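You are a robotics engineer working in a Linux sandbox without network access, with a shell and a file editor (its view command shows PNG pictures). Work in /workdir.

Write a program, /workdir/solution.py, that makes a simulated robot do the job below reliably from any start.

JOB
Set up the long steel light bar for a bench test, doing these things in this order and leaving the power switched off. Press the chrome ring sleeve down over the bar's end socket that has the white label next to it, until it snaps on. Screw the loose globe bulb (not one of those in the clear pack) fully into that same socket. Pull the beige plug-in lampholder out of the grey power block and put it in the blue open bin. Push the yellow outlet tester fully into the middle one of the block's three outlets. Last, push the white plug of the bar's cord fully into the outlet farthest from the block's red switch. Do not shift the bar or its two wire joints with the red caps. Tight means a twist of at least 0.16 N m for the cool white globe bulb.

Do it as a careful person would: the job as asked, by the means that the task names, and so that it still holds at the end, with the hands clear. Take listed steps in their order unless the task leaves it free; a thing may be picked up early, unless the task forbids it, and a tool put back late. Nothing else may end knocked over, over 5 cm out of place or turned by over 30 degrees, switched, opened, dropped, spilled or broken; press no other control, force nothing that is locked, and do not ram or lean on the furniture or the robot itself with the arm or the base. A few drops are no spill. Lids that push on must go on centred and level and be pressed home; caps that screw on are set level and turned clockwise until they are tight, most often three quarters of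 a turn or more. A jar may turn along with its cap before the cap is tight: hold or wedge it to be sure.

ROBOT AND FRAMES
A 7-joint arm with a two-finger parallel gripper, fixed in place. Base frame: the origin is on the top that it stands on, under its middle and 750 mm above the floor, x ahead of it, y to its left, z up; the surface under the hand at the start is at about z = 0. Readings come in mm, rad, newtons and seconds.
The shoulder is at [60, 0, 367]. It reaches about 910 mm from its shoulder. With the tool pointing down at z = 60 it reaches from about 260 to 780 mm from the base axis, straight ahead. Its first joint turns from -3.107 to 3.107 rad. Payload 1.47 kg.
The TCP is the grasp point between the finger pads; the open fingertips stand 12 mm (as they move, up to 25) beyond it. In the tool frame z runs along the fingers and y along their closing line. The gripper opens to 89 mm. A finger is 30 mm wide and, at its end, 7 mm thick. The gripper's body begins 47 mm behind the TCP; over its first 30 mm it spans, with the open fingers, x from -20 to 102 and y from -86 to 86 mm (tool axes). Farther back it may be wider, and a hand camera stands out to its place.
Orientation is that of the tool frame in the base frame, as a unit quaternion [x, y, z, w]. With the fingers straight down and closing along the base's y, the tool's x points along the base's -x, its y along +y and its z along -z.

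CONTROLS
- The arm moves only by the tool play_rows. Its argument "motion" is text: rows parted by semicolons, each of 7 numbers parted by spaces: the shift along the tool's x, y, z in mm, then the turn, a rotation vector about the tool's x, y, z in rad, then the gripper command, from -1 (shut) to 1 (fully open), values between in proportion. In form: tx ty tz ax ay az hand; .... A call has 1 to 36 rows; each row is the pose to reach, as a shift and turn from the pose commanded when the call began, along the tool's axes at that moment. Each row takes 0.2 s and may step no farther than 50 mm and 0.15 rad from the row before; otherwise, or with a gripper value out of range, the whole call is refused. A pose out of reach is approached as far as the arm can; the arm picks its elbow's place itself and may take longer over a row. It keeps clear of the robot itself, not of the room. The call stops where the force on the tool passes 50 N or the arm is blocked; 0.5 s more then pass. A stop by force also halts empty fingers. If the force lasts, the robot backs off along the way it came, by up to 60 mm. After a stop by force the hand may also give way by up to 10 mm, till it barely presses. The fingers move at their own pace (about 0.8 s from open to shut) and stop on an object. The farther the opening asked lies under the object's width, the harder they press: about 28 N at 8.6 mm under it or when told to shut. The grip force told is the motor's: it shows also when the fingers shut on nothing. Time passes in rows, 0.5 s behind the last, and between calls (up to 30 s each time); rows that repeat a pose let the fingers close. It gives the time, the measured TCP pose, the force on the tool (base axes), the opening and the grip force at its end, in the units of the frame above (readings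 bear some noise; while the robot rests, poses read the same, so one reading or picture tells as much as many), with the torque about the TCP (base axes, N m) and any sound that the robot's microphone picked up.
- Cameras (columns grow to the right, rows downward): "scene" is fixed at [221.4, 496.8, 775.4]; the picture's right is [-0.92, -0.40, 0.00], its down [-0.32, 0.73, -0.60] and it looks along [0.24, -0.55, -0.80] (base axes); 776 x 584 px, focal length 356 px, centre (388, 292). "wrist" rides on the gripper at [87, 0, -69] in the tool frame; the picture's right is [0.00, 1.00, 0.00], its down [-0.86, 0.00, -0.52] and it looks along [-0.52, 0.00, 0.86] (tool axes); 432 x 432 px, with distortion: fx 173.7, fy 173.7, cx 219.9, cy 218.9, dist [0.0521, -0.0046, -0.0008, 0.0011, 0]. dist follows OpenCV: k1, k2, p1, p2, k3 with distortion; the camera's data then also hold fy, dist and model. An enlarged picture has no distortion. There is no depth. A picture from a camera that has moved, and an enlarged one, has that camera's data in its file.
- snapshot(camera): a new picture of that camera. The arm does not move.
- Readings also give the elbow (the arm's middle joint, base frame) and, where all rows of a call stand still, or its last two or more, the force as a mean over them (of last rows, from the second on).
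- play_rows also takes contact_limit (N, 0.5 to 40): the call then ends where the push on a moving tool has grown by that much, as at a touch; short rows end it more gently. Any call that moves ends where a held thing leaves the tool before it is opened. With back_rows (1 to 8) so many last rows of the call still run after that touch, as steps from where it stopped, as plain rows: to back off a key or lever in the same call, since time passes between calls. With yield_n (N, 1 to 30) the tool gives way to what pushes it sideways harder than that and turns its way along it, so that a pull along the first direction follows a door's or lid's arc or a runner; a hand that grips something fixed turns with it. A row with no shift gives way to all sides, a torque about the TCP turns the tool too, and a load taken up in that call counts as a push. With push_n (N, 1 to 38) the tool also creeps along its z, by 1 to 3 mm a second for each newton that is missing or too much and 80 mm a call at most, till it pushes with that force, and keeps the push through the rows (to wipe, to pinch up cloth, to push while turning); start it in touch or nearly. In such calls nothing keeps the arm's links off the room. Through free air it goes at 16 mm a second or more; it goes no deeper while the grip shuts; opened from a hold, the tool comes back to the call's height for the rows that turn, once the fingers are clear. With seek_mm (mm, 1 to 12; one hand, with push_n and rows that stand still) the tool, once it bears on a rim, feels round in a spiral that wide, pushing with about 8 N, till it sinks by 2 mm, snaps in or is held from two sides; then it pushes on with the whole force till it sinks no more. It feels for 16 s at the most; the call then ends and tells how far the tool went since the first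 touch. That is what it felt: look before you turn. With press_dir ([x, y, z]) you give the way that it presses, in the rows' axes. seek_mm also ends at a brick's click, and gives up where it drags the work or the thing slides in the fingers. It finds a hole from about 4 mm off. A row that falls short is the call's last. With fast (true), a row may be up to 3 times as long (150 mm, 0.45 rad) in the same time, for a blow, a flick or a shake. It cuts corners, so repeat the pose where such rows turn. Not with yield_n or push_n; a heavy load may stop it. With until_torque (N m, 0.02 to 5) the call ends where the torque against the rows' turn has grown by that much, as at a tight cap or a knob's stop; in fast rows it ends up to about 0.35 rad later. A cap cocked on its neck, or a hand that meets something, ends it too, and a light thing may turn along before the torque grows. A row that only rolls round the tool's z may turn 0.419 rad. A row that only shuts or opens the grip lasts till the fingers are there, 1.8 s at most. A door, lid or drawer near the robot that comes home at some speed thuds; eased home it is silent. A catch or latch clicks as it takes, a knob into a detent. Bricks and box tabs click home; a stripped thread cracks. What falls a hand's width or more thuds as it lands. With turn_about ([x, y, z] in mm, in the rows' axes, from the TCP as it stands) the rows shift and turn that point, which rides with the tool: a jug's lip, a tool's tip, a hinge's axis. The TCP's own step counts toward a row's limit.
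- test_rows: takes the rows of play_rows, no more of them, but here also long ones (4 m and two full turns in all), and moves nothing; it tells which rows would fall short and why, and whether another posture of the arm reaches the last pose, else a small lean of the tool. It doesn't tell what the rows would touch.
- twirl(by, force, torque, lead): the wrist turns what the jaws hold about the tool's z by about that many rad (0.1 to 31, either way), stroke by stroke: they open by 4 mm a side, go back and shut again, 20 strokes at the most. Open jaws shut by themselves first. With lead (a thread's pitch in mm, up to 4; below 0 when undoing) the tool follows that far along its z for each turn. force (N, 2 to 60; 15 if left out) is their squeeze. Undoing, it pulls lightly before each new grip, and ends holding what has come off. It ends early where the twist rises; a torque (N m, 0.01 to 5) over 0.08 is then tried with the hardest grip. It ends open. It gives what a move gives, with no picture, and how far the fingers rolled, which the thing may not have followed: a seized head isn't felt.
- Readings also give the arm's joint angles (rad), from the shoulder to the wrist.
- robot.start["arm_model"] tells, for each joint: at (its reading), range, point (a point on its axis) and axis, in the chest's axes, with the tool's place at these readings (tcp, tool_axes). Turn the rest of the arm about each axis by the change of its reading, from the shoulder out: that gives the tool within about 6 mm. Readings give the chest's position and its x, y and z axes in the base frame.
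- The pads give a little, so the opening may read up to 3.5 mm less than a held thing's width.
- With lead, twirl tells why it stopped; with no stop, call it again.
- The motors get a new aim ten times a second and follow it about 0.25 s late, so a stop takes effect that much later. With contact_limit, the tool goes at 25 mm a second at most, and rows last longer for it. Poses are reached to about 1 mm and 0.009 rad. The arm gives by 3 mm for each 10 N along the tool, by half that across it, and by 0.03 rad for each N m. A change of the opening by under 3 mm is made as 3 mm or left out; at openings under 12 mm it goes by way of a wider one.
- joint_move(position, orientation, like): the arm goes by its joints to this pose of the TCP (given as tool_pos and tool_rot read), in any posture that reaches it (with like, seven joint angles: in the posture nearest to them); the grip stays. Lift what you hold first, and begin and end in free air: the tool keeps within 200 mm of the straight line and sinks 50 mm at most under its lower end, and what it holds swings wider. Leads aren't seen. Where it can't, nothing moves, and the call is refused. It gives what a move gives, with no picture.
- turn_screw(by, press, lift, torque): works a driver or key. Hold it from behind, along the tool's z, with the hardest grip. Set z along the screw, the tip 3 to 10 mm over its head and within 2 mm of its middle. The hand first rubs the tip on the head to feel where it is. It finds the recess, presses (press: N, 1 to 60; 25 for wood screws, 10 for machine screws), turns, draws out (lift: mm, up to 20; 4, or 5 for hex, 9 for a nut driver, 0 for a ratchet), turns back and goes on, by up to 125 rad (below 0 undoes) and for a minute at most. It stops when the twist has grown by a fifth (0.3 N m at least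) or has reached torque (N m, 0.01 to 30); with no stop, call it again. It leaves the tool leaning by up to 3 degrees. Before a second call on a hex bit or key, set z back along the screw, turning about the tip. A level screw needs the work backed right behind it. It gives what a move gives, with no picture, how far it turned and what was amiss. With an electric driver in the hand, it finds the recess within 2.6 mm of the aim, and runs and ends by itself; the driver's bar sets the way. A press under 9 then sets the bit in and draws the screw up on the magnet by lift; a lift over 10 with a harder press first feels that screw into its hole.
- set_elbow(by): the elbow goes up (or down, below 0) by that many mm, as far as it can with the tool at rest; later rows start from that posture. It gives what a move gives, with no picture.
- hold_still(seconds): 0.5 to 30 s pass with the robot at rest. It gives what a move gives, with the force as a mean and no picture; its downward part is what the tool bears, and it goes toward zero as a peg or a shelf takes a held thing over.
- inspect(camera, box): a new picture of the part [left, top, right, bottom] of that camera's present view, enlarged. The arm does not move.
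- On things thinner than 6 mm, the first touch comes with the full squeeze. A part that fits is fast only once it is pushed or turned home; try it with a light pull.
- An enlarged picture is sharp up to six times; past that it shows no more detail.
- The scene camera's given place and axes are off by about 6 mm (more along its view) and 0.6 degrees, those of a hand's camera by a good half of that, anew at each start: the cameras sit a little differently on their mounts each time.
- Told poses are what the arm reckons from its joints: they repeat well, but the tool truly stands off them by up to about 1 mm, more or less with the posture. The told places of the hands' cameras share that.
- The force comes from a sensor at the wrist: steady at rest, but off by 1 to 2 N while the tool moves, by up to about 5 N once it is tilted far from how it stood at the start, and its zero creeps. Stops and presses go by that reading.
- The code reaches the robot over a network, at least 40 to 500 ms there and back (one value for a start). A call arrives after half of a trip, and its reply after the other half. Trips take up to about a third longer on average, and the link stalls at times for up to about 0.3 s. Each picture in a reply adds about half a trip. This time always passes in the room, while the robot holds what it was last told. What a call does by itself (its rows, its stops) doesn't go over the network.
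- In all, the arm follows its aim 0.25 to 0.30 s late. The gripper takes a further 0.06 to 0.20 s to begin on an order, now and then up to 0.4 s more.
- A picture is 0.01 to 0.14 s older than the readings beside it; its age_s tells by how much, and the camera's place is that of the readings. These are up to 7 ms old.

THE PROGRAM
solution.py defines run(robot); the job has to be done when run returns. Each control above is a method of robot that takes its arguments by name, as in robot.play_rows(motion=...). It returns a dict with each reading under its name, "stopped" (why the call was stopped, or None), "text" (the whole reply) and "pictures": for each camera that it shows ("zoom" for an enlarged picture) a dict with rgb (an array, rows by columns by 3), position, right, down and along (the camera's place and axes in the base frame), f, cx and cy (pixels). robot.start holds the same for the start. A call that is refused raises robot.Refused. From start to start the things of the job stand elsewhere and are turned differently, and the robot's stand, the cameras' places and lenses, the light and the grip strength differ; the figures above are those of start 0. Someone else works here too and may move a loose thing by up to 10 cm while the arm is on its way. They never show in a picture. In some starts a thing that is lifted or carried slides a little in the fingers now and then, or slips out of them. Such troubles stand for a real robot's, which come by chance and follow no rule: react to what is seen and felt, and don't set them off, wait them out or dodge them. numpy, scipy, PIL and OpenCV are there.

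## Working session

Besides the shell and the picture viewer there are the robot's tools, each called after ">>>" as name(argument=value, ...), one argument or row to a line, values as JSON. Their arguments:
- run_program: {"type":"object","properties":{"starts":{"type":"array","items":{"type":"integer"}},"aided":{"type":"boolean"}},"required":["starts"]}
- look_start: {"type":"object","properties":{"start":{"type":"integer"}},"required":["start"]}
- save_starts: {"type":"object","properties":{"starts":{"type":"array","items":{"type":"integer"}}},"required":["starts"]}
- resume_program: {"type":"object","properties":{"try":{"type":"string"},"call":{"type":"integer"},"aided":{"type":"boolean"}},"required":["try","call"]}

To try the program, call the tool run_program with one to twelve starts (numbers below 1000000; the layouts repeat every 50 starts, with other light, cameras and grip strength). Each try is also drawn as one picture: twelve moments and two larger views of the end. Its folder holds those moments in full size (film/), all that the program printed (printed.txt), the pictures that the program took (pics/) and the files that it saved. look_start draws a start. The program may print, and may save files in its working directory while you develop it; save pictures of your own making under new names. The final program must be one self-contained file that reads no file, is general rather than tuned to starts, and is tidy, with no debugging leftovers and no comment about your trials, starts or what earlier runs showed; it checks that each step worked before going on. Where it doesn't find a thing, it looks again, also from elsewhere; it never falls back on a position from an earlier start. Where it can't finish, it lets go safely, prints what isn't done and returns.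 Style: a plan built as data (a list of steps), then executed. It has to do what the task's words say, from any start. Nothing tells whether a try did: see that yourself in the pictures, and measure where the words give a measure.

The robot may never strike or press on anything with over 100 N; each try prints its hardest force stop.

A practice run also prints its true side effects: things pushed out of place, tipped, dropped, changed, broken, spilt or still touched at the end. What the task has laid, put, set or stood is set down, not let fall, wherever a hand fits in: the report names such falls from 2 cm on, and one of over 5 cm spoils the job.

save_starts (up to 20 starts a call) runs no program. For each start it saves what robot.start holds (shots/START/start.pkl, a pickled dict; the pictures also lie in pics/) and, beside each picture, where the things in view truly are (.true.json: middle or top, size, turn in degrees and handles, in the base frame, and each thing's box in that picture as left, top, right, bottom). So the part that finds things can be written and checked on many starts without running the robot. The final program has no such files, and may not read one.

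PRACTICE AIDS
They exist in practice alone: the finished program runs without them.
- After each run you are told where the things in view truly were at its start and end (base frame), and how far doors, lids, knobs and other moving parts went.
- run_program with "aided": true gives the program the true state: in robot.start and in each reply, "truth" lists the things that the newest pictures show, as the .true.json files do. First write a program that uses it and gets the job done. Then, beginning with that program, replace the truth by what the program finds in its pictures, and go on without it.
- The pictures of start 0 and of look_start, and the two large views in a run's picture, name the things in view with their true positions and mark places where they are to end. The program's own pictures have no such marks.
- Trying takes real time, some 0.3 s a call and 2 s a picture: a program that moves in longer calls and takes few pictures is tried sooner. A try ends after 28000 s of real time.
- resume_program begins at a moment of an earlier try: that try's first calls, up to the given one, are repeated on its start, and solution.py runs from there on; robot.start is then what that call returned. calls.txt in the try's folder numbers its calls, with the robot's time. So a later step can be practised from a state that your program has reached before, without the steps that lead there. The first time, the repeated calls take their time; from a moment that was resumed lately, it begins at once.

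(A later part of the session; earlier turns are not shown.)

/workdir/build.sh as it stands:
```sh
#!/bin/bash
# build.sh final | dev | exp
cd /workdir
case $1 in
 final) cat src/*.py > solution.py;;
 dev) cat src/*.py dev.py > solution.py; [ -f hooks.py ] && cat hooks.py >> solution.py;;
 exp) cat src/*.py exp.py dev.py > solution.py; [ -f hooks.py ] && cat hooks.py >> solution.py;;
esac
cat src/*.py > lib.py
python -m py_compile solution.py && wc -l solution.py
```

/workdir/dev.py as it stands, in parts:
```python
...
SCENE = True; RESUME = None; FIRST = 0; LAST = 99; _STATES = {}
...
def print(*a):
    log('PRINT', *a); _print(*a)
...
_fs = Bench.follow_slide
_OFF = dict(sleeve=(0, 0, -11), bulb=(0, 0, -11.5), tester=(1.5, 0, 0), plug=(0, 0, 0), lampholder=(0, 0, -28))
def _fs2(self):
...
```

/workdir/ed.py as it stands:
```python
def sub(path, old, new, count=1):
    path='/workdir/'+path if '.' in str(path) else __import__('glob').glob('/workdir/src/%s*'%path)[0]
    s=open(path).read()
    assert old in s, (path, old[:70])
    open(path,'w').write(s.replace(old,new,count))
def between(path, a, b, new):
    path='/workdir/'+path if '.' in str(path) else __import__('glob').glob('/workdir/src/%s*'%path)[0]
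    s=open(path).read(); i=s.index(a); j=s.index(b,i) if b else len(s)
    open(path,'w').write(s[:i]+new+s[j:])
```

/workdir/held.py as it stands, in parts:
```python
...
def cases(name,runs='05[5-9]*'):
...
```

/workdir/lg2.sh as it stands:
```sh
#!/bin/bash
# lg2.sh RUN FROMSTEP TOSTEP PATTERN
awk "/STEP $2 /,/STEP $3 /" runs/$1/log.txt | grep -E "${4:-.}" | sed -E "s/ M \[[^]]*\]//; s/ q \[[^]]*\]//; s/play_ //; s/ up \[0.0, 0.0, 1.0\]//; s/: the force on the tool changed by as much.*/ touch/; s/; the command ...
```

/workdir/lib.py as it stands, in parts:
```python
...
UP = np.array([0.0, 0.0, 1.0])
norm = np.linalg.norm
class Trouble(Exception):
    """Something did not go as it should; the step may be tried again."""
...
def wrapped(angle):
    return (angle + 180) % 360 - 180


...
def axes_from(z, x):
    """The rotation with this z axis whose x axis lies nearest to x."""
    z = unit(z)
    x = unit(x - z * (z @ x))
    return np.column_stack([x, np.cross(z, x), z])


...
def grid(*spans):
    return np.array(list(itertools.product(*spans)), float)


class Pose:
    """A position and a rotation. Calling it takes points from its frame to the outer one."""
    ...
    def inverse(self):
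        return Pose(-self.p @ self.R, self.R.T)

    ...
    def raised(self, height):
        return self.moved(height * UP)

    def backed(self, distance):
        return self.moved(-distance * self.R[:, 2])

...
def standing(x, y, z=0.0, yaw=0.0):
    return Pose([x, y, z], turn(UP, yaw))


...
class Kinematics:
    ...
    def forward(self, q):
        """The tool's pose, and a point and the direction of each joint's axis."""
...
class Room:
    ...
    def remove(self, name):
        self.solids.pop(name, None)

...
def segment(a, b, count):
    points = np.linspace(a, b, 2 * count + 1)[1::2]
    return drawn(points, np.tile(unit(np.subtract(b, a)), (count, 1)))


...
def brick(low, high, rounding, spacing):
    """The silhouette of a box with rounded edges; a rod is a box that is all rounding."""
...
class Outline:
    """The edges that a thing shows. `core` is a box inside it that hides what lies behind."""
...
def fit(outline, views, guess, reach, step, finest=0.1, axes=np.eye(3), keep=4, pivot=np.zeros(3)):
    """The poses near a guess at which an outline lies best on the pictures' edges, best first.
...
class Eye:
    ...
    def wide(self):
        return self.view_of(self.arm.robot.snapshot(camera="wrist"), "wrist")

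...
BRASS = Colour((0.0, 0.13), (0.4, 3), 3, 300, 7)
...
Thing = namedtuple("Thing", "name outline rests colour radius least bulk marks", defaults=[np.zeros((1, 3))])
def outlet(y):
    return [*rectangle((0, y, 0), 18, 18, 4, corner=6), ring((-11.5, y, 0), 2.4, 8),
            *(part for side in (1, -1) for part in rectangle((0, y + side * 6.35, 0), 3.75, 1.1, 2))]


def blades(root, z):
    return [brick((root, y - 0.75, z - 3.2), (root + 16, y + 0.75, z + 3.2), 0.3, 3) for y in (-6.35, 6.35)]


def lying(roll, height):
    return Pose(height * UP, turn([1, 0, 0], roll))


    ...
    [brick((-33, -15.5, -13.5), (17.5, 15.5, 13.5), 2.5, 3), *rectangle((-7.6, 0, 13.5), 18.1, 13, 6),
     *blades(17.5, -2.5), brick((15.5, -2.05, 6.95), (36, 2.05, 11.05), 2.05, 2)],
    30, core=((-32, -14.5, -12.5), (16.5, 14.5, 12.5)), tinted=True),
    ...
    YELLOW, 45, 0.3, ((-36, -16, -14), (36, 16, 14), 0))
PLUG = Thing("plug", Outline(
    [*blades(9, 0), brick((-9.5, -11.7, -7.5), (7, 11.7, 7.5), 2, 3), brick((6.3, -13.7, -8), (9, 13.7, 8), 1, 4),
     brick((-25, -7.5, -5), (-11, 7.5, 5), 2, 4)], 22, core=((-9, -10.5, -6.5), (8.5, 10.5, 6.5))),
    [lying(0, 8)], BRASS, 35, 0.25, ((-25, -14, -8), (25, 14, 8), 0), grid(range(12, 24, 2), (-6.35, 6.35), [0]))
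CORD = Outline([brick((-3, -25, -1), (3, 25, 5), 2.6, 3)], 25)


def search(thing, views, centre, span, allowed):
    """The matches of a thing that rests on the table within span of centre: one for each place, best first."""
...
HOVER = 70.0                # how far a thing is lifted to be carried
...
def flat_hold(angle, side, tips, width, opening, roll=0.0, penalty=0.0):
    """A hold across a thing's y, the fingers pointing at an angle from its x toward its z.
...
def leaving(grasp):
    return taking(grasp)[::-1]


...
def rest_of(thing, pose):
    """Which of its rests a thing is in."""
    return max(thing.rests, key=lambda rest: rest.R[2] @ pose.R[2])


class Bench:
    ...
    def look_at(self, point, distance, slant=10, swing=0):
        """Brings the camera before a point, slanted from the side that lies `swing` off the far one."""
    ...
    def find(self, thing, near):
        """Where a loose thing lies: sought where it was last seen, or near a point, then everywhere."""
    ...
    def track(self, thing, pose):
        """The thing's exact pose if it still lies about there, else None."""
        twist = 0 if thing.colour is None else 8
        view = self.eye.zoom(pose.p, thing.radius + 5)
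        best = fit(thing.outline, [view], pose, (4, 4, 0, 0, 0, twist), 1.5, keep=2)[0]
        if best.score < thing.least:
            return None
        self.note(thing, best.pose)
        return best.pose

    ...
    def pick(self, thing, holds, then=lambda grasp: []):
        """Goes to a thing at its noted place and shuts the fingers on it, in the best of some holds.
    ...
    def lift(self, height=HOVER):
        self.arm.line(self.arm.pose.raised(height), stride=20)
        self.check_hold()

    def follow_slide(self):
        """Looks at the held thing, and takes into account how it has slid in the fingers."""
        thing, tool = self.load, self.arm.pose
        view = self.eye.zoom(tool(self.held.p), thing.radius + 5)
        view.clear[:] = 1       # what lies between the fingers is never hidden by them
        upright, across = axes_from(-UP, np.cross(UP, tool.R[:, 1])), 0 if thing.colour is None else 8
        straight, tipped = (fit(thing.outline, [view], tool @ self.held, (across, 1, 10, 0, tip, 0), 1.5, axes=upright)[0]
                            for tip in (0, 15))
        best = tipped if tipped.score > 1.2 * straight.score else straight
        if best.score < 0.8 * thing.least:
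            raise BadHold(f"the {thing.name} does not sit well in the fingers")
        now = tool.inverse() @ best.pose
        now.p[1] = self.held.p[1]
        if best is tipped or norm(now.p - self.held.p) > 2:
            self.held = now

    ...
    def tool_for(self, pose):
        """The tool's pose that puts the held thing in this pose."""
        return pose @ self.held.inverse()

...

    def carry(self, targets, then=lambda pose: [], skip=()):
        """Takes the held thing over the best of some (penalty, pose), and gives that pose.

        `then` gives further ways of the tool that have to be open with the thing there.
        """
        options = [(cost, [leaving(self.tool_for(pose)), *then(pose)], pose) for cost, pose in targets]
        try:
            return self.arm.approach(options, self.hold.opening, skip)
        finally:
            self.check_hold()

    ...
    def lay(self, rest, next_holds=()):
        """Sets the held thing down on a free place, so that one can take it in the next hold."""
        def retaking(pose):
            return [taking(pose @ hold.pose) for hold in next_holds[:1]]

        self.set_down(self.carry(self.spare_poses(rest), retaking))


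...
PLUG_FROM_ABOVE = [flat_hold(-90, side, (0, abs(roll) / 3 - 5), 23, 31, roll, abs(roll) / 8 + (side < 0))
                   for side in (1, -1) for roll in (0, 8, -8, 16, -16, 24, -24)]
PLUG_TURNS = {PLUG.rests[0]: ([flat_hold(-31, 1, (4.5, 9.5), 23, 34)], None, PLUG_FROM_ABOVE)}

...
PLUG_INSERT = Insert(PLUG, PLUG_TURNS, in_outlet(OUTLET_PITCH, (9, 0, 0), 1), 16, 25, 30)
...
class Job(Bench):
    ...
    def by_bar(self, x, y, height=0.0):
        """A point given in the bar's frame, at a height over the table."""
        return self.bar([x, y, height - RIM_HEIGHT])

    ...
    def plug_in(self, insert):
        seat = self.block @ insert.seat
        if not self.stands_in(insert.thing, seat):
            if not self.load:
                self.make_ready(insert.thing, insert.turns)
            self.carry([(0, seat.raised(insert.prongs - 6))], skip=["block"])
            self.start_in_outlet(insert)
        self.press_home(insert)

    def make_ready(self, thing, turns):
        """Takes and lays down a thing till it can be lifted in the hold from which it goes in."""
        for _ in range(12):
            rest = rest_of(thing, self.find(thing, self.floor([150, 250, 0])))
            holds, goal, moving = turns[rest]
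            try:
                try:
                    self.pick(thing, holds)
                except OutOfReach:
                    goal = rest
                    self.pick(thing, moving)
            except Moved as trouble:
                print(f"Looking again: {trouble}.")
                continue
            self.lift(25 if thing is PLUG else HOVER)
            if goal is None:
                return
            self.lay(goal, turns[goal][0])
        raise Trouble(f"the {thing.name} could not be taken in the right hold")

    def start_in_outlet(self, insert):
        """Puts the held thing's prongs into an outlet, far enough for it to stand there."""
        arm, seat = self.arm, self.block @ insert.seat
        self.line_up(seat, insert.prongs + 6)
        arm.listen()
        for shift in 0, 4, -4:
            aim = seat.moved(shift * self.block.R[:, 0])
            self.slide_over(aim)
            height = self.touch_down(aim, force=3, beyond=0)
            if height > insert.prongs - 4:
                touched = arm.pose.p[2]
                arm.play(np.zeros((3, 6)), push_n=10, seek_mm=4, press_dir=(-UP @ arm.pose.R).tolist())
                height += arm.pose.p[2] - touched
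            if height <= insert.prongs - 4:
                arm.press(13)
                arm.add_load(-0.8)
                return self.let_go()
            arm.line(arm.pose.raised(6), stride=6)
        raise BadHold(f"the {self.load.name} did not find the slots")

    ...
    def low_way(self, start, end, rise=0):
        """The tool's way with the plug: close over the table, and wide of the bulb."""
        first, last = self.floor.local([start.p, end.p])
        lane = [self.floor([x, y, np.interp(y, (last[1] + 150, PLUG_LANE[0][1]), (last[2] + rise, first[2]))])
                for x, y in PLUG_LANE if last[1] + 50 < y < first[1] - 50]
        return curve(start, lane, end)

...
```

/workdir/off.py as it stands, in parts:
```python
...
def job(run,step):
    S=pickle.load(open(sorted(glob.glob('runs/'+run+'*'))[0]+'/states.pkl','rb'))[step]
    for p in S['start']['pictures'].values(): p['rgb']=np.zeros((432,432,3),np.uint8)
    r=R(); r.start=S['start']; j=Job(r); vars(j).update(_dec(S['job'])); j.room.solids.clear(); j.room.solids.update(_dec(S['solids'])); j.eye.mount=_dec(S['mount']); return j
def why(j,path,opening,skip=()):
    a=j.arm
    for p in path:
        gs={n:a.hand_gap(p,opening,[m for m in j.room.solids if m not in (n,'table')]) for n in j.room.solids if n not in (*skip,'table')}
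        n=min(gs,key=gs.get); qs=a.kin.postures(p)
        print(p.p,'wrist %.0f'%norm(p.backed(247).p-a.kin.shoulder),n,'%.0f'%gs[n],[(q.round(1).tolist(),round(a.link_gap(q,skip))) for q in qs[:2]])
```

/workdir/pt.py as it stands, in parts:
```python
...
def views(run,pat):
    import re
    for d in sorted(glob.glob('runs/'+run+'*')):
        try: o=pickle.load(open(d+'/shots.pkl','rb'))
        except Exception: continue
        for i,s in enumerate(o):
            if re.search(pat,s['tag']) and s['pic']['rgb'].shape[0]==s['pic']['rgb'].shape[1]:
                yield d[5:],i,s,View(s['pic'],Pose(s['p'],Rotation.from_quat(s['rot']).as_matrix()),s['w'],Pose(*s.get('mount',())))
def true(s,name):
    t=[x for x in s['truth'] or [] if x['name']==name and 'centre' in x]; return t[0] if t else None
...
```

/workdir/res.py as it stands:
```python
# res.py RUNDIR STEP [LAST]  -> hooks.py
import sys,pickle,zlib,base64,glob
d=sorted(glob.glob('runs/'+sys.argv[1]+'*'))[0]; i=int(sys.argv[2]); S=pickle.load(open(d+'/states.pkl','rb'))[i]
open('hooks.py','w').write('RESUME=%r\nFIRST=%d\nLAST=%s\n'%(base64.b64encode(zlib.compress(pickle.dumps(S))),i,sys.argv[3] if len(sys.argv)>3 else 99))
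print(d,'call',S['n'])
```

View /workdir/v/s.png

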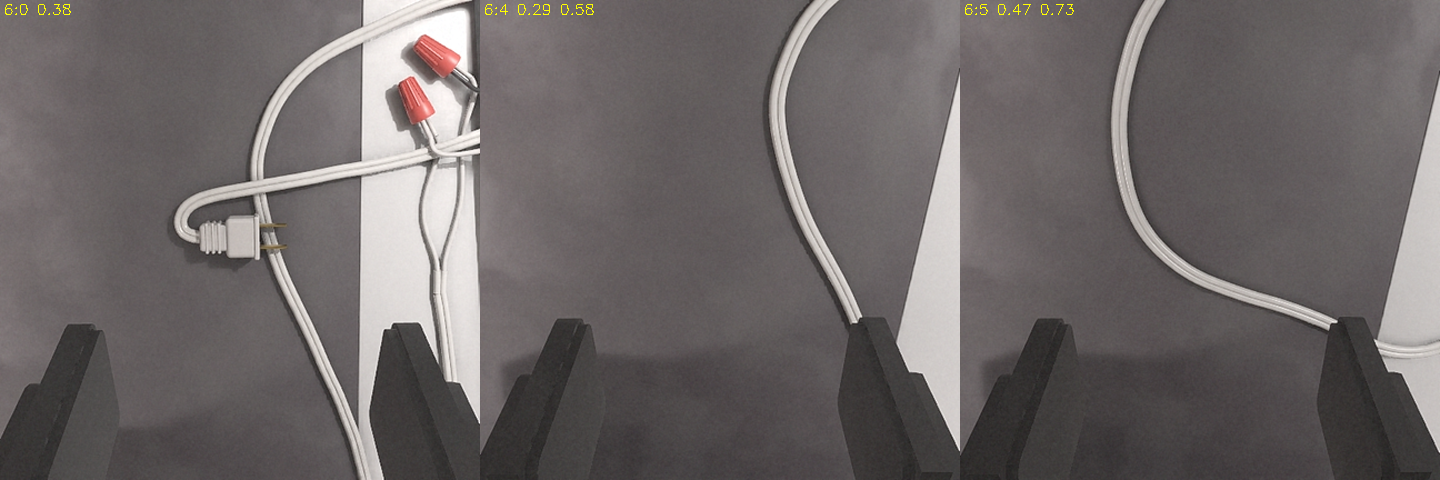

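```bash
cd /workdir && cat > t7.py <<'E'
from off import *
j=job('061',10); a=j.arm
hold=PLUG_TURNS[PLUG.rests[0]][0][0]
pose=standing(396.5,344.8,8,95); j.room.remove('plug')
j.held=hold.pose.inverse(); j.hold=hold
start=(pose@hold.pose).raised(25)
seat=(j.block@PLUG_INSERT.seat).raised(10)
way=j.low_way(start,j.tool_for(seat).raised(25),0)
why(j,[start,*way,*leaving(j.tool_for(seat))[1:]],34,['block'])
for q4 in (.82,.85,1,1.2,3.06):
    q=np.array([0,0,0,q4,0,0,0.]); t=a.kin.forward(q)[0]; print(q4,norm(t.backed(247).p-a.kin.shoulder))
E
python t7.py
```

```text
[397.97 327.98  55.35] wrist 418 bulb 25 [([0.4, 0.7, 0.0, 2.3, 1.8, 1.0, -2.9], 123), ([0.3, 1.1, -0.1, 2.0, -1.4, -1.1, 0.0], 62)]
[411.28 282.68  55.35] wrist 405 bulb 34 [([0.3, 0.6, 0.0, 2.3, 1.7, 0.8, -2.7], 121), ([2.5, -1.3, -2.3, 1.9, -3.0, -0.3, 1.4], 25)]
[424.58 237.38  55.35] wrist 400 bulb 60 [([0.3, 0.5, 0.0, 2.3, 1.6, 0.7, -2.5], 116), ([0.0, 0.9, -0.0, 2.1, -1.7, -0.8, 0.4], 76)]
[415.28 193.84  61.86] wrist 379 bar 64 [([0.2, 0.5, 0.0, 2.4, 1.5, 0.7, -2.3], 131), ([2.3, -0.8, -2.2, 2.6, 0.4, 0.1, -1.6], 133)]
[397.68 150.94  70.76] wrist 358 column 82 [([0.2, 0.4, 0.1, 2.5, 1.3, 0.6, -2.0], 136), ([2.2, -0.7, -2.2, 2.6, 0.3, 0.1, -1.3], 112)]
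[380.09 108.05  79.67] wrist 343 column 92 [([0.1, 0.3, 0.0, 2.6, 1.1, 0.5, -1.7], 114)]
[362.49  65.15  88.57] wrist 335 mirror 103 [([0.0, 0.2, 0.0, 2.7, 0.8, 0.5, -1.4], 96)]
[339.3  24.5  93.3] wrist 328 column 111 [([-0.0, 0.1, 0.0, 2.7, 0.5, 0.6, -1.1], 82), ([-1.6, -1.5, 1.6, 2.6, 1.5, 1.8, -1.7], 118)]
[314.4  -15.46  96.76] wrist 324 pen 91 [([-0.1, 0.1, 0.0, 2.8, 0.3, 0.6, -0.8], 75), ([-1.0, 0.8, 1.0, 2.3, 2.4, -0.8, -3.0], 82)]
[289.49 -55.42 100.21] wrist 325 pen 69 [([-0.3, 0.1, 0.0, 2.8, 0.0, 0.7, -0.6], 75), ([-0.9, 0.7, 0.9, 2.3, 2.5, -0.9, -3.0], 93)]
[273.8  -99.56 101.04] wrist 340 tester 49 [([-0.4, 0.1, -0.0, 2.7, -0.2, 0.8, -0.4], 89), ([-0.4, 0.6, 0.1, 2.2, 3.0, -0.8, 2.8], 128)]
[ 261.   -145.    101.04] wrist 363 tester 5 [([-0.4, 0.2, -0.0, 2.6, -0.3, 0.9, -0.2], 111), ([-0.4, 0.7, -0.0, 2.1, 2.9, -0.9, 2.9], 129)]
[ 261.   -145.     76.04] wrist 367 tester 4 [([-0.4, 0.3, -0.0, 2.6, -0.3, 0.8, -0.2], 116), ([-0.4, 0.7, -0.0, 2.1, 2.9, -0.9, 3.0], 126)]
[ 286.75 -144.97  118.89] wrist 384 tester 19 [([-0.4, 0.2, -0.0, 2.5, -0.3, 1.0, -0.2], 129), ([-0.4, 0.7, -0.0, 2.0, 2.9, -1.0, 2.9], 114)]
[ 286.75 -144.97  178.89] wrist 383 tester 68 [([-0.4, 0.0, -0.0, 2.5, -0.2, 1.1, -0.3], 128), ([-0.4, 0.5, -0.0, 2.0, 2.9, -1.1, 2.9], 81)]
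0.82 668.7314668442632
0.85 667.5588086987856
1 659.4800561763947
1.2 643.0348435043809
3.06 236.0932305184999
```

```bash
cd /workdir && python - <<'E'
from ed import *
sub(6,'''                self.make_ready(insert.thing, insert.turns)
''','''                self.make_ready(insert)
''')
between(6,'    def make_ready(','    def start_in_outlet','''    def make_ready(self, insert):
        """Takes and lays down a thing till it can be lifted in the hold from which it goes in."""
        thing = insert.thing
        for _ in range(12):
            rest = rest_of(thing, self.find(thing, self.floor([150, 250, 0])))
            holds, goal, moving = insert.turns[rest]
            try:
                try:
                    self.pick(thing, holds, self.to_outlet if thing is PLUG else lambda grasp: [])
                except OutOfReach:
                    goal = rest
                    self.pick(thing, moving)
            except Moved as trouble:
                print(f"Looking again: {trouble}.")
                continue
            self.lift(25 if thing is PLUG else HOVER)
            if goal is None:
                return
            self.lay(goal, insert.turns[goal][0])
        raise Trouble(f"the {thing.name} could not be taken in the right hold")

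''')
sub(6,'''    def carry(self, targets, then=lambda pose: [], skip=()):
        """The plug''','''    def to_outlet(self, grasp):
        """The tool's way from taking the plug aslant to holding it over its outlet."""
        return self.low_way(grasp.raised(25), (self.block @ PLUG_INSERT.seat @ PLUG_ASLANT.pose).raised(35), 30)

    def carry(self, targets, then=lambda pose: [], skip=()):
        """The plug''')
sub(6,'PLUG_TURNS = {PLUG.rests[0]: ([flat_hold(-31, 1, (4.5, 9.5), 23, 34)], None, PLUG_FROM_ABOVE)}',
 'PLUG_ASLANT = flat_hold(-31, 1, (4.5, 9.5), 23, 34)\nPLUG_TURNS = {PLUG.rests[0]: ([PLUG_ASLANT], None, PLUG_FROM_ABOVE)}')
E
cat held2.py | head -60; cat pt2.py; grep -n "^40[0-9]\|^ *40[0-9]" runs/061_start6/calls.txt | cut -c1-150
```

```text
from held import *
def mk(bt=.7,sp=6.35,fx=9,rx=6.3,bx=-9.3,ex=-25,by=11.2,tip=25,ribs=0):
    parts=[brick((9,y-bt,-3.2),(tip,y+bt,3.2),0.3,2) for y in (-sp,sp)]
    parts+=[segment((x,-w,z),(x,w,z),6) for x,w,z in ((fx,10,7.5),(rx,10,7.5),(bx,7,6.5),(ex,6,3))]
    parts+=[segment((-7,y,6),(5,y,6),4) for y in (-by,by)]
    return Outline(parts,22,core=((-9,-10.5,-6),(8.5,10.5,6)))
C=cases('PLUG')
def up(v): return axes_from(-UP,np.cross(UP,v.tool.R[:,1]))
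cs=[[[v],Pose(c,g.R),up(v)] for d,v,g,c,tl in C]
P=tune(mk,dict(bt=.7,fx=9,rx=6.3,bx=-9.3,ex=-25,by=11.2,tip=25),cs,(0,1,1,2,0,2),rounds=2,deltas=(-1,-.5,-.2,-.1,.1,.2,.5,1))
O=mk(**P)
for d,v,g,c,tl in C:
    g=Pose(c,g.R)
    a=fit(O,[v],g,(12,1,12,0,0,0),1.5,axes=up(v),keep=8)[0]; b=fit(O,[v],g,(12,1,12,0,15,0),1.5,axes=up(v),keep=8)[0]
    print(d,'true tilt',tl,'straight %.2f'%a.score,a.pose.p-g.p,'tipped %.2f'%b.score,b.pose.p-g.p,'%.1f'%tilt(b.pose))
from pt import *
import time
for d,i,s,v in views('055','(cross_bar|plug_in).*(find|examine)>zoom'):
    t=true(s,'extension cord plug')
    if i<42: continue
    c=v.camera.p+v.camera.R[:,2]*(8-v.camera.p[2])/v.camera.R[2,2]
    t0=time.time(); m=search(PLUG,[v],c,280 if 'find>zoom' in s['tag'] else 20,lambda p:True)
    print(d,i,s['tag'][-12:],[('%.2f'%x.score,x.pose.p[:2].round().tolist(),round(x.pose.yaw)) for x in m[:3]],t and (t['centre'][:2],t['yaw']+90),'%.1fs'%(time.time()-t0))
400:400 564.2 s play_rows
401:401 565.6 s play_rows
402:402 566.9 s joint_move
403:403 568.3 s joint_move
404:404 568.3 s snapshot
405:405 569.8 s joint_move
406:406 571.3 s joint_move
407:407 571.4 s inspect
408:408 572.8 s joint_move
409:409 572.9 s inspect
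```

```bash
cd /workdir && cat pt.py; cat held.py | head -40; ./build.sh dev; cat > pt3.py <<'E'
from pt import *
import lib,time
NEW=Outline([*(brick((9,y-.6,-3.2),(24,y+.6,3.2),0.3,2) for y in (-6.35,6.35)),
  *(segment((x,-w,z),(x,w,z),6) for x,w,z in ((8.5,10,7.5),(6.6,10,7.5),(-9.5,7,6.5),(-23.5,6,3))),
  *(segment((-7,y,6),(5,y,6),4) for y in (-10.2,10.2))],22,core=((-9,-10.5,-6),(8.5,10.5,6)))
P2=PLUG._replace(outline=NEW)
for run in '056','058','061':
  for d,i,s,v in views(run,'(cross_bar|plug_in).*(find|examine|track)>zoom'):
    t=true(s,'extension cord plug')
    if not t or not any(f[0]=='PLUG' for f in s['fits']): continue
    c=np.array(t['centre'],float); out=[]
    for T in PLUG,P2:
        m=search(T,[v],c,20,lambda p:True)
        out.append('%.2f d%.1f y%d'%(m[0].score,norm((m[0].pose.p-c)[:2]),wrapped(m[0].pose.yaw-t['yaw']-90)) if m else 'none')
    print(d[5:],i,s['tag'][-12:],t.get('tilt'),*out,sep=' | ')
E
python pt3.py
```

```text
import pickle,sys,glob,cv2,numpy as np,lib
from lib import *
np.set_printoptions(precision=2,suppress=True,linewidth=200)
def views(run,pat):
    import re
    for d in sorted(glob.glob('runs/'+run+'*')):
        try: o=pickle.load(open(d+'/shots.pkl','rb'))
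        except Exception: continue
        for i,s in enumerate(o):
            if re.search(pat,s['tag']) and s['pic']['rgb'].shape[0]==s['pic']['rgb'].shape[1]:
                yield d[5:],i,s,View(s['pic'],Pose(s['p'],Rotation.from_quat(s['rot']).as_matrix()),s['w'],Pose(*s.get('mount',())))
def true(s,name):
    t=[x for x in s['truth'] or [] if x['name']==name and 'centre' in x]; return t[0] if t else None
if __name__=='__main__':
  for d,i,s,v in views('055','cross_bar'):
    t=true(s,'extension cord plug')
    if not t: continue
    P=standing(*t['centre'],t['yaw']+90)
    logs=v.logs(0.7); tints=np.dstack([logs[...,0]-logs[...,1],logs[...,1]-logs[...,2]]); med=np.median(tints,axis=(0,1)); tints-=med
    px=v.project(P(grid(range(9,26,1),range(-10,11),(0,3)))).round().astype(int)
    if px.min()<0 or px.max()>=len(tints): continue
    T=tints[px[:,1],px[:,0]]; k=np.argsort(-T[:,1])[:20]
    print(d,i,s['tag'][-14:],v.rgb.shape[0],'mm/px %.2f'%(norm(v.camera.p-P.p)/v.focal[0]),'med',med,'blade',T[k].mean(0),'noise',1.48*np.median(np.abs(tints),axis=(0,1)),'rgb',v.rgb[px[k[0],1],px[k[0],0]])
import pickle,glob,cv2,numpy as np,lib
from dv import *
NAMES=dict(TESTER='outlet tester',PLUG='extension cord plug')
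def cases(name,runs='05[5-9]*'):
    out=[]
    for d in sorted(glob.glob('runs/'+runs)):
        try: o=pickle.load(open(d+'/shots.pkl','rb'))
        except Exception: continue
        for s in o:
            if 'follow_slide' in s['tag'] and 'outlet' in s['tag'] or 'tlet>line_up' in s['tag']:
                if not s['fits'] or s['fits'][0][0]!=name: continue
                v=View(s['pic'],Pose(s['p'],Rotation.from_quat(s['rot']).as_matrix()),s['w'],Pose(*s['mount'])); v.clear[:]=1
                t=[x for x in s['truth'] or [] if x['name']==NAMES[name] and 'centre' in x]
                if t: out.append((d[5:],v,Pose(*s['fits'][0][1:3]),np.array(t[0]['centre']),t[0].get('tilt')))
    return out
def tilt(p): return np.degrees(np.arctan2(p.R[0,0],-p.R[2,0]))
if __name__=='__main__':
  for name,off in (('TESTER',-1.5),('PLUG',0)):
    for d,v,g,c,tl in cases(name):
        O=getattr(lib,name).outline; up=axes_from(-UP,np.cross(UP,v.tool.R[:,1]))
        g=Pose(c-g.R@[off,0,0],g.R)
        a=fit(O,[v],g,(4,1,4,0,0,0),1.0,axes=up)[0]; b=fit(O,[v],g,(5,1,5,0,12,0),1.0,axes=up)[0]
        print(name,d,'true tilt',tl,'straight %.2f'%a.score,a.pose.p-g.p,'tipped %.2f'%b.score,b.pose.p-g.p,'%.1f'%tilt(b.pose))
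1803 solution.py
tart16 | 45 | ch>find>zoom | 92 | 0.33 d0.6 y0 | 0.24 d1.3 y1
tart16 | 46 | examine>zoom | 92 | 0.32 d0.8 y0 | 0.37 d0.6 y0
tart16 | 47 | k>track>zoom | 92 | 0.37 d0.5 y0 | 0.52 d0.5 y0
tart16 | 48 | k>track>zoom | 92 | 0.34 d0.5 y0 | 0.52 d0.3 y0
tart16 | 52 | dy>find>zoom | 90 | 0.31 d0.8 y0 | 0.40 d0.4 y2
tart16 | 53 | examine>zoom | 90 | 0.45 d0.5 y-1 | 0.65 d0.3 y0
tart16 | 54 | k>track>zoom | 90 | 0.37 d0.7 y1 | 0.60 d1.8 y0
tart16 | 55 | k>track>zoom | 90 | none | 0.32 d39.1 y178
tart2 | 57 | ch>find>zoom | 92 | 0.36 d1.6 y0 | 0.26 d2.4 y1
tart2 | 58 | examine>zoom | 92 | 0.41 d1.1 y1 | 0.48 d1.7 y1
tart2 | 59 | k>track>zoom | 92 | 0.31 d1.9 y0 | 0.42 d2.5 y0
tart2 | 60 | k>track>zoom | 92 | 0.29 d1.5 y0 | 0.40 d1.9 y1
tart2 | 61 | examine>zoom | 90 | 0.38 d1.0 y0 | 0.46 d1.8 y0
tart2 | 62 | k>track>zoom | 90 | 0.41 d1.5 y0 | 0.63 d1.5 y0
tart2 | 63 | k>track>zoom | 90 | 0.35 d1.7 y0 | 0.55 d2.5 y0
tart9 | 46 | ch>find>zoom | 92 | 0.39 d0.6 y0 | 0.25 d0.7 y0
tart9 | 47 | examine>zoom | 92 | 0.44 d0.8 y0 | 0.47 d0.6 y0
tart9 | 48 | k>track>zoom | 92 | 0.40 d0.7 y0 | 0.55 d0.9 y1
tart9 | 49 | k>track>zoom | 92 | 0.37 d0.9 y0 | 0.55 d0.7 y0
tart9 | 53 | examine>zoom | 90 | 0.43 d1.2 y0 | 0.54 d1.6 y0
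tart9 | 54 | examine>zoom | 90 | 0.50 d1.4 y1 | 0.68 d1.5 y0
tart9 | 55 | k>track>zoom | 90 | 0.35 d5.7 y-2 | 0.62 d2.1 y0
tart9 | 56 | k>track>zoom | 90 | 0.40 d2.3 y-2 | 0.61 d2.8 y-1
tart1 | 42 | ch>find>zoom | 92 | 0.36 d0.7 y0 | none
tart1 | 43 | examine>zoom | 92 | 0.44 d0.8 y0 | 0.47 d0.5 y1
tart1 | 44 | k>track>zoom | 92 | 0.39 d0.8 y0 | 0.55 d1.0 y0
tart1 | 45 | k>track>zoom | 92 | 0.34 d1.0 y0 | 0.52 d0.7 y0
tart1 | 48 | dy>find>zoom | 90 | 0.36 d0.8 y-1 | 0.40 d1.8 y0
tart1 | 49 | examine>zoom | 90 | 0.52 d1.0 y1 | 0.67 d1.3 y0
tart1 | 50 | k>track>zoom | 90 | 0.35 d1.1 y0 | 0.61 d2.0 y-1
tart1 | 51 | k>track>zoom | 90 | 0.40 d1.8 y-2 | 0.64 d2.2 y-1
tart2 | 39 | ch>find>zoom | 92 | 0.39 d2.1 y0 | 0.27 d3.0 y0
tart2 | 40 | examine>zoom | 92 | 0.45 d1.6 y0 | 0.51 d1.9 y0
tart2 | 41 | k>track>zoom | 92 | 0.32 d2.1 y0 | 0.42 d2.7 y0
tart2 | 42 | k>track>zoom | 92 | 0.28 d1.6 y0 | 0.41 d1.8 y1
tart2 | 45 | examine>zoom | 90 | 0.39 d2.3 y2 | 0.51 d1.2 y0
tart2 | 46 | examine>zoom | 90 | 0.41 d2.0 y1 | 0.58 d1.7 y0
tart2 | 47 | k>track>zoom | 90 | none | 0.55 d1.5 y0
tart2 | 48 | k>track>zoom | 90 | none | none
tart2 | 49 | examine>zoom | 90 | 0.38 d0.7 y1 | 0.55 d1.0 y0
tart2 | 50 | k>track>zoom | 90 | none | 0.53 d2.0 y0
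tart2 | 51 | k>track>zoom | 90 | 0.32 d1.3 y-1 | 0.51 d1.5 y0
tart2 | 52 | examine>zoom | 90 | 0.41 d1.8 y0 | 0.61 d1.8 y0
tart2 | 53 | k>track>zoom | 90 | 0.39 d1.4 y0 | 0.66 d1.9 y0
tart2 | 54 | k>track>zoom | 90 | 0.37 d1.4 y0 | 0.68 d1.5 y0
tart2 | 55 | examine>zoom | 90 | 0.37 d1.2 y0 | 0.48 d1.6 y0
tart2 | 56 | k>track>zoom | 90 | 0.28 d4.4 y0 | 0.52 d1.9 y-1
tart2 | 57 | k>track>zoom | 90 | 0.30 d1.5 y0 | 0.57 d1.8 y0
tart3 | 45 | ch>find>zoom | 92 | 0.36 d0.7 y0 | 0.23 d0.4 y0
tart3 | 46 | examine>zoom | 92 | 0.41 d1.4 y0 | 0.46 d1.3 y0
tart3 | 47 | k>track>zoom | 92 | 0.33 d1.0 y1 | 0.52 d0.9 y1
tart3 | 48 | k>track>zoom | 92 | 0.31 d1.2 y1 | 0.53 d1.4 y0
tart4 | 46 | ch>find>zoom | 92 | 0.38 d1.5 y0 | 0.25 d2.2 y0
tart4 | 47 | examine>zoom | 92 | 0.40 d1.1 y0 | 0.48 d1.4 y0
tart4 | 48 | k>track>zoom | 92 | 0.31 d1.6 y0 | 0.41 d1.1 y1
tart4 | 49 | k>track>zoom | 92 | 0.29 d0.7 y0 | 0.41 d1.1 y1
tart4 | 52 | examine>zoom | 90 | 0.37 d1.4 y0 | 0.49 d1.2 y0
tart4 | 53 | examine>zoom | 90 | 0.39 d0.7 y-2 | 0.55 d1.4 y0
tart4 | 54 | k>track>zoom | 90 | 0.35 d2.0 y-1 | 0.57 d1.4 y0
tart4 | 55 | k>track>zoom | 90 | none | 0.33 d37.9 y-179
tart6 | 46 | ch>find>zoom | 92 | 0.38 d1.1 y-1 | 0.21 d1.5 y0
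tart6 | 47 | examine>zoom | 92 | 0.43 d0.5 y-1 | 0.47 d0.6 y0
tart6 | 48 | k>track>zoom | 92 | 0.37 d0.7 y0 | 0.53 d1.0 y0
tart6 | 49 | k>track>zoom | 92 | 0.30 d1.3 y0 | 0.51 d1.0 y0
tart6 | 51 | examine>zoom | 90 | 0.38 d1.0 y0 | 0.44 d1.5 y0
tart6 | 52 | examine>zoom | 90 | 0.40 d1.1 y1 | 0.51 d1.4 y0
tart6 | 53 | k>track>zoom | 90 | 0.39 d2.7 y-2 | 0.59 d0.6 y0
tart6 | 54 | k>track>zoom | 90 | 0.39 d1.9 y-1 | 0.62 d1.7 y0
tart7 | 56 | ch>find>zoom | 92 | 0.42 d0.7 y0 | 0.35 d1.0 y-1
tart7 | 57 | examine>zoom | 92 | 0.45 d0.9 y-1 | 0.48 d0.3 y0
tart7 | 58 | examine>zoom | 92 | 0.47 d0.8 y-1 | 0.49 d0.3 y0
tart7 | 59 | examine>zoom | 92 | 0.48 d0.8 y-1 | 0.49 d0.2 y0
tart7 | 60 | examine>zoom | 92 | 0.46 d1.3 y-1 | 0.49 d0.5 y0
tart7 | 61 | examine>zoom | 92 | 0.45 d1.0 y-1 | 0.48 d0.6 y0
tart8 | 99 | ch>find>zoom | 92 | 0.39 d0.3 y0 | 0.27 d1.2 y1
tart8 | 100 | examine>zoom | 92 | 0.46 d0.8 y0 | 0.55 d1.3 y1
tart8 | 101 | k>track>zoom | 92 | 0.40 d1.2 y0 | 0.55 d1.6 y0
tart8 | 102 | k>track>zoom | 92 | 0.37 d0.4 y0 | 0.58 d0.7 y0
tart8 | 104 | examine>zoom | 90 | 0.37 d2.0 y1 | 0.60 d0.9 y0
tart8 | 105 | examine>zoom | 90 | 0.45 d0.5 y-2 | 0.63 d1.0 y0
tart8 | 106 | k>track>zoom | 90 | none | none
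tart8 | 107 | k>track>zoom | 90 | 0.39 d0.7 y-1 | none
tart6 | 0 | ch>find>zoom | 92 | 0.38 d1.1 y0 | 0.27 d2.4 y4
tart6 | 1 | examine>zoom | 92 | 0.46 d0.4 y-1 | 0.52 d0.7 y0
tart6 | 2 | k>track>zoom | 92 | 0.34 d0.5 y0 | 0.52 d0.6 y0
tart6 | 3 | k>track>zoom | 92 | 0.31 d1.2 y0 | 0.53 d1.0 y0
tart6 | 7 | examine>zoom | 90 | 0.35 d1.1 y0 | 0.46 d1.2 y0
tart6 | 8 | examine>zoom | 90 | 0.41 d1.7 y-1 | 0.51 d0.9 y0
tart6 | 9 | k>track>zoom | 90 | 0.36 d2.4 y-2 | 0.57 d1.1 y0
tart6 | 10 | k>track>zoom | 90 | 0.39 d1.4 y-1 | 0.63 d1.6 y0
tart6 | 11 | examine>zoom | 90 | 0.40 d0.5 y0 | 0.56 d1.8 y0
tart6 | 12 | k>track>zoom | 90 | 0.36 d2.9 y0 | 0.51 d0.3 y0
tart6 | 13 | k>track>zoom | 90 | 0.32 d1.0 y1 | 0.49 d0.3 y0
tart6 | 14 | examine>zoom | 90 | 0.41 d0.8 y0 | 0.57 d0.8 y0
tart6 | 15 | k>track>zoom | 90 | 0.35 d2.5 y0 | 0.51 d0.4 y0
tart6 | 16 | k>track>zoom | 90 | 0.32 d3.5 y-2 | 0.52 d1.0 y0
```

```bash
cd /workdir && cat > pt3.py <<'E'
from pt import *
import lib,time,held
base=[*(brick((9,y-.6,-3.2),(24,y+.6,3.2),0.3,2) for y in (-6.35,6.35)),
  *(segment((x,-w,z),(x,w,z),6) for x,w,z in ((8.5,10,7.5),(6.6,10,7.5),(-9.5,7,6.5),(-23.5,6,3))),
  *(segment((-7,y,6),(5,y,6),4) for y in (-10.2,10.2))]
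core=((-9,-10.5,-6),(8.5,10.5,6))
O=dict(old=PLUG.outline,new=Outline(base,22,core=core),
 u1=Outline(base+[brick((-25,-7.5,-5),(-11,7.5,5),2,4)],22,core=core),
 u2=Outline(base+[brick((-25,-7.5,-5),(-11,7.5,5),2,4),brick((-9.5,-11.7,-7.5),(7,11.7,7.5),2,4)],22,core=core))
R={}
for run in '056','058':
  for d,i,s,v in views(run,'(cross_bar|plug_in).*(find|examine|track)>zoom'):
    t=true(s,'extension cord plug')
    if not t or not any(f[0]=='PLUG' for f in s['fits']): continue
    P=standing(*t['centre'],t['yaw']+90)
    for k,o in O.items():
        m=fit(o,[v],P,(6,6,0,0,0,8),1.5,keep=2)[0]
        w=fit(o,[v],P@standing(37,0,0,180),(6,6,0,0,0,8),1.5,keep=2)[0]
        R.setdefault((s['tag'].split('>')[-2],k),[]).append((m.score,norm((m.pose.p-P.p)[:2]),abs(wrapped(m.pose.yaw-P.yaw)),m.score-w.score))
for k in sorted(R):
    a=np.array(R[k]); print(k,len(a),'min',a[:,0].min().round(2),'mean',a.mean(0),'max',a.max(0)[1:3],'margin',a[:,3].min().round(2))
for k,o in O.items():
  out=[]
  for d,v,g,c,tl in held.cases('PLUG'):
    up=axes_from(-UP,np.cross(UP,v.tool.R[:,1])); g=Pose(c,g.R)
    a=fit(o,[v],g,(12,1,12,0,0,0),1.5,axes=up,keep=8)[0]; out.append('%.2f/%.1f'%(a.score,norm(a.pose.p-c)))
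  print(k,*out)
E
python pt3.py
```

```text
('examine', 'new') 30 min 0.37 mean [0.52 1.09 0.44 0.14] max [1.91 1.46] margin 0.06
('examine', 'old') 30 min 0.32 mean [0.42 1.12 1.07 0.23] max [2.3  3.42] margin 0.08
('examine', 'u1') 30 min 0.36 mean [0.49 1.13 0.69 0.16] max [1.84 1.71] margin 0.01
('examine', 'u2') 30 min 0.37 mean [0.5  1.17 0.77 0.22] max [1.93 1.46] margin 0.08
('find', 'new') 12 min 0.21 mean [0.28 1.39 0.9  0.09] max [3.01 2.2 ] margin 0.05
('find', 'old') 12 min 0.31 mean [0.37 0.98 0.59 0.24] max [2.06 1.46] margin 0.09
('find', 'u1') 12 min 0.26 mean [0.3  1.22 0.75 0.15] max [2.37 1.71] margin 0.11
('find', 'u2') 12 min 0.29 mean [0.33 1.22 0.67 0.2 ] max [2.36 1.22] margin 0.14
('track', 'new') 40 min 0.41 mean [0.56 1.45 0.54 0.19] max [2.74 1.71] margin 0.06
('track', 'old') 40 min 0.28 mean [0.36 1.35 0.8  0.14] max [3.52 2.44] margin 0.03
('track', 'u1') 40 min 0.34 mean [0.47 1.4  0.98 0.11] max [2.81 2.2 ] margin -0.03
('track', 'u2') 40 min 0.37 mean [0.46 1.43 0.84 0.18] max [2.89 1.95] margin 0.06
old 0.38/2.7 0.42/22.2 0.41/6.3 0.43/19.0 0.47/7.5 0.34/14.5 0.41/16.9 0.44/4.9
new 0.73/1.1 0.76/0.8 0.79/0.6 0.70/2.0 0.80/1.4 0.69/1.9 0.70/0.4 0.79/0.9
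u1 0.60/0.9 0.59/1.0 0.67/0.9 0.60/2.1 0.71/1.5 0.57/2.1 0.60/0.3 0.67/0.9
u2 0.53/1.0 0.52/0.9 0.57/0.9 0.50/2.3 0.60/1.4 0.49/2.1 0.52/0.3 0.58/1.0
```

```bash
cd /workdir && python - <<'E'
from ed import *
between(4,'PLUG = Thing("plug"','CORD = Outline','''PLUG = Thing("plug", Outline(
    [*(brick((9, y - 0.6, -3.2), (24, y + 0.6, 3.2), 0.3, 2) for y in (-6.35, 6.35)),
     brick((-9.5, -11.7, -7.5), (7, 11.7, 7.5), 2, 4), brick((-25, -7.5, -5), (-11, 7.5, 5), 2, 4),
     *(segment((x, -y, z), (x, y, z), 6) for x, y, z in ((8.5, 10, 7.5), (6.6, 10, 7.5), (-9.5, 7, 6.5), (-23.5, 6, 3))),
     *(segment((-7, y, 6), (5, y, 6), 4) for y in (-10.2, 10.2))], 22, core=((-9, -10.5, -6), (8.5, 10.5, 6))),
    [lying(0, 8)], BRASS, 35, 0.27, ((-25, -14, -8), (25, 14, 8), 0), grid(range(12, 24, 2), (-6.35, 6.35), [0]))
''')
sub(4,'''def blades(root, z):
    return [brick((root, y - 0.75, z - 3.2), (root + 16, y + 0.75, z + 3.2), 0.3, 3) for y in (-6.35, 6.35)]
''','''def blades(root, tip, z, half, spacing):
    return [brick((root, y - half, z - 3.2), (tip, y + half, z + 3.2), 0.3, spacing) for y in (-6.35, 6.35)]
''')
sub(4,'*blades(17.5, -2.5)','*blades(17.5, 33.5, -2.5, 0.75, 3)')
sub(4,'''    [*(brick((9, y - 0.6, -3.2), (24, y + 0.6, 3.2), 0.3, 2) for y in (-6.35, 6.35)),
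     brick((-9.5''','''    [*blades(9, 24, 0, 0.6, 2), brick((-9.5''')
sub(5,'0 if thing.colour is None else 8\n        straight','0 if thing.colour is None else 12\n        straight')
sub(5,'''        straight, tipped = (fit(thing.outline, [view], tool @ self.held, (across, 1, 10, 0, tip, 0), 1.5, axes=upright)[0]
                            for tip in (0, 15))
        best = tipped if tipped.score > 1.2 * straight.score else straight''','''        straight, tipped = (fit(thing.outline, [view], tool @ self.held, (across, 1, 12, 0, tip, 0), 1.5,
                                axes=upright, keep=8)[0] for tip in (0, 15))
        best = tipped if tipped.score > 1.15 * straight.score else straight''')
sub('dev.py','tester=(1.5, 0, 0)','tester=(-1.5, 0, 0)')
E
python res.py 061 10 10; cat >> hooks.py <<'E'
def top(job):
    job.look_at(job.by_bar(-110, 170), 420, slant=0); job.eye.wide()
_c1 = carry_out; SCENE = False
def carry_out(job, step):
    r = _c1(job, step)
    if step.title.startswith(('push the plug',)): top(job)
    return r
E
./build.sh dev
```

```text
runs/061_start6 call 404
1804 solution.py
```

>>> resume_program(
  try="061_start6",
  call=404,
  aided=true,
)

```text
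start 6: the program ran to its end; ended at 668 s after 73 calls; force stops 0; side effects: none; picture: runs/062_start6/film.png
truly, at the start (base frame, mm): fourth lampholder middle [279.0, 253.0, 17.0], turned to 0.0 degrees (shut -2.0, open 2.0); plug-in lampholder middle [240.0, -245.0, 53.0], turned -90.0 degrees; parts bin top [471.0, -337.0, 4.0], turned 179.0 degrees; outlet tester middle [328.0, -41.0, 14.0], turned -107.0 degrees; middle bench outlet middle [240.0, -195.0, 31.0], turned -90.0 degrees; extension cord plug middle [71.0, 370.0, 8.0], turned -91.0 degrees; left bench outlet middle [240.0, -145.0, 31.0], turned -90.0 degrees; voltage pen button middle [338.0, -214.0, 20.0], slid to -0.0 (shut 0.0, open 2.0); battery cap middle [325.0, -127.0, 10.0], turned 99.0 degrees; parts dish middle [590.0, -155.0, 21.0], turned -90.0 degrees; voltage pen middle [335.0, -200.0, 9.0], turned 99.0 degrees; cool white globe bulb middle [440.0, 100.0, 50.0], turned -90.0 degrees; parts bin middle [471.0, -337.0, 38.0], turned 179.0 degrees; test button middle [250.0, -284.0, 42.0], slid to -0.0 (shut 0.0, open 3.0); power block switch middle [240.0, -342.0, 44.0], turned to -12.0 degrees (shut -12.0, open 12.0); cross screwdriver middle [345.0, -425.0, 15.0], turned -84.0 degrees
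truly, at the end (base frame, mm): plug-in lampholder middle [471.0, -340.0, 33.0], turned -32.0 degrees; parts bin top [471.0, -337.0, 4.0], turned 179.0 degrees; outlet tester middle [237.0, -195.0, 60.0], turned -90.0 degrees; middle bench outlet middle [240.0, -195.0, 31.0], turned -90.0 degrees; extension cord plug middle [240.0, -145.0, 49.0], turned -91.0 degrees; left bench outlet middle [240.0, -145.0, 31.0], turned -90.0 degrees; black lead middle [253.0, 412.0, 34.0]; white lead middle [246.0, 424.0, 30.0]; extension cord middle [212.0, 358.0, 16.0]; cool white globe bulb middle [280.0, 253.0, 66.0], turned -83.0 degrees; live cord tail middle [167.0, 432.0, 3.0]; neutral cord tail middle [160.0, 435.0, 3.0]; split cord end middle [117.0, 447.0, 2.0], turned 138.0 degrees; third lampholder middle [265.0, 397.0, 17.0], turned to 0.0 degrees (shut -2.0, open 2.0); wire nut middle [177.0, 471.0, 8.0], turned -164.0 degrees; wire nut middle [188.0, 478.0, 7.0], turned -144.0 degrees
truly, parts that move: fourth lampholder turns from -2 (shut) to 2 (open) degrees: 0 at the start, 0 to 0 on the way, 0 at the end; voltage pen button slides from 0 (shut) to 2 (open) mm: -0 at the start, -0 to -0 on the way, -0 at the end; test button slides from 0 (shut) to 3 (open) mm: -0 at the start, -0 to -0 on the way, -0 at the end; power block switch turns from -12 (shut) to 12 (open) degrees: -12 at the start, -12 to -12 on the way, -12 at the end; reset button slides from 0 (shut) to 3 (open) mm: -0 at the start, -0 to -0 on the way, -0 at the end; third lampholder turns from -2 (shut) to 2 (open) degrees: 0 at the start, 0 to 0 on the way, 0 at the end; second lampholder turns from -2 (shut) to 2 (open) degrees: 0 at the start, 0 to 0 on the way, 0 at the end; first lampholder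 turns from -2 (shut) to 2 (open) degrees: 0 at the start, 0 to 0 on the way, 0 at the end
The job is done.
```

```bash
cd /workdir && python bp.py 2 061 062; W=150 ./lg2.sh 062_start6 10 11 "CAPS|HELD|SEE|PRINT|tow|slow" | head -60
```

```text
 CAPS vanit [0, 1]
 SEE PLUG 0.46 [397. 344.8 8. ] yaw 97 TRUE [([398, 345, 8], 7, 90)]
 CAPS vanit [0, 1]
 SEE PLUG 0.49 [397. 344.9 8. ] yaw 98 TRUE [([398, 345, 8], 7, 90)]
 CAPS vanit [0, 1]
 SEE PLUG 0.47 [396.2 345. 8. ] yaw 96 TRUE [([398, 345, 8], 7, 90)]
 CAPS vanit [0, 1]
 SEE PLUG 0.51 [396.3 345.2 8. ] yaw 97 TRUE [([398, 345, 8], 7, 90)]
#423 plug_in>carry>tow>line t591 [411.4 282.9 55. ] F [-0.7 0.5 0.1] w 23.1 
#424 plug_in>carry>tow>line t592 [425. 237.4 55.4] F [-1.1 1.1 0.1] w 23.1 
#425 plug_in>carry>tow>line t594 [416. 193.7 61.9] F [-0.4 0.5 0. ] w 23.1 
#426 plug_in>carry>tow>line t595 [397.8 151.1 70.8] F [-0.3 0.6 -0.1] w 23.1 
#427 plug_in>carry>tow>line t596 [380.4 108.9 79.7] F [-0.4 0.7 -0.2] w 23.1 
#428 plug_in>carry>tow>line t598 [362.4 65.6 88.3] F [-0.2 0.6 -0.3] w 23.1 
#429 plug_in>carry>tow>line t599 [339.6 24.6 92.9] F [ 0.3 0.6 -0.1] w 23.1 
#430 plug_in>carry>tow>line t601 [314.8 -15.6 96.7] F [ 0.1 0.3 -0.2] w 23.1 
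#431 plug_in>carry>tow>line t602 [289.5 -55.4 99.2] F [ 0.2 0.7 -0.4] w 23.1 
#432 plug_in>carry>tow>line t603 [274.1 -99.9 100.7] F [ 0.1 0.2 -0.3] w 23.1 
#433 plug_in>carry>tow>line t605 [ 261. -145.1 100.2] F [ 0.1 0.9 -0.5] w 23.1 
 SEE PLUG 0.53 [ 239.2 -144.7 82.2] yaw -118 up [-1, -0, -0] TRUE [([239, -145, 82], -90, 1)]
 SEE PLUG 0.55 [ 239. -144.7 82. ] yaw -8 up [-1, -0, 0.02] TRUE [([239, -145, 82], -90, 1)]
 HELD plug world error of new held [ 0.1 -0.5 0.8] tilt 1 
PRINT The job is done.
```

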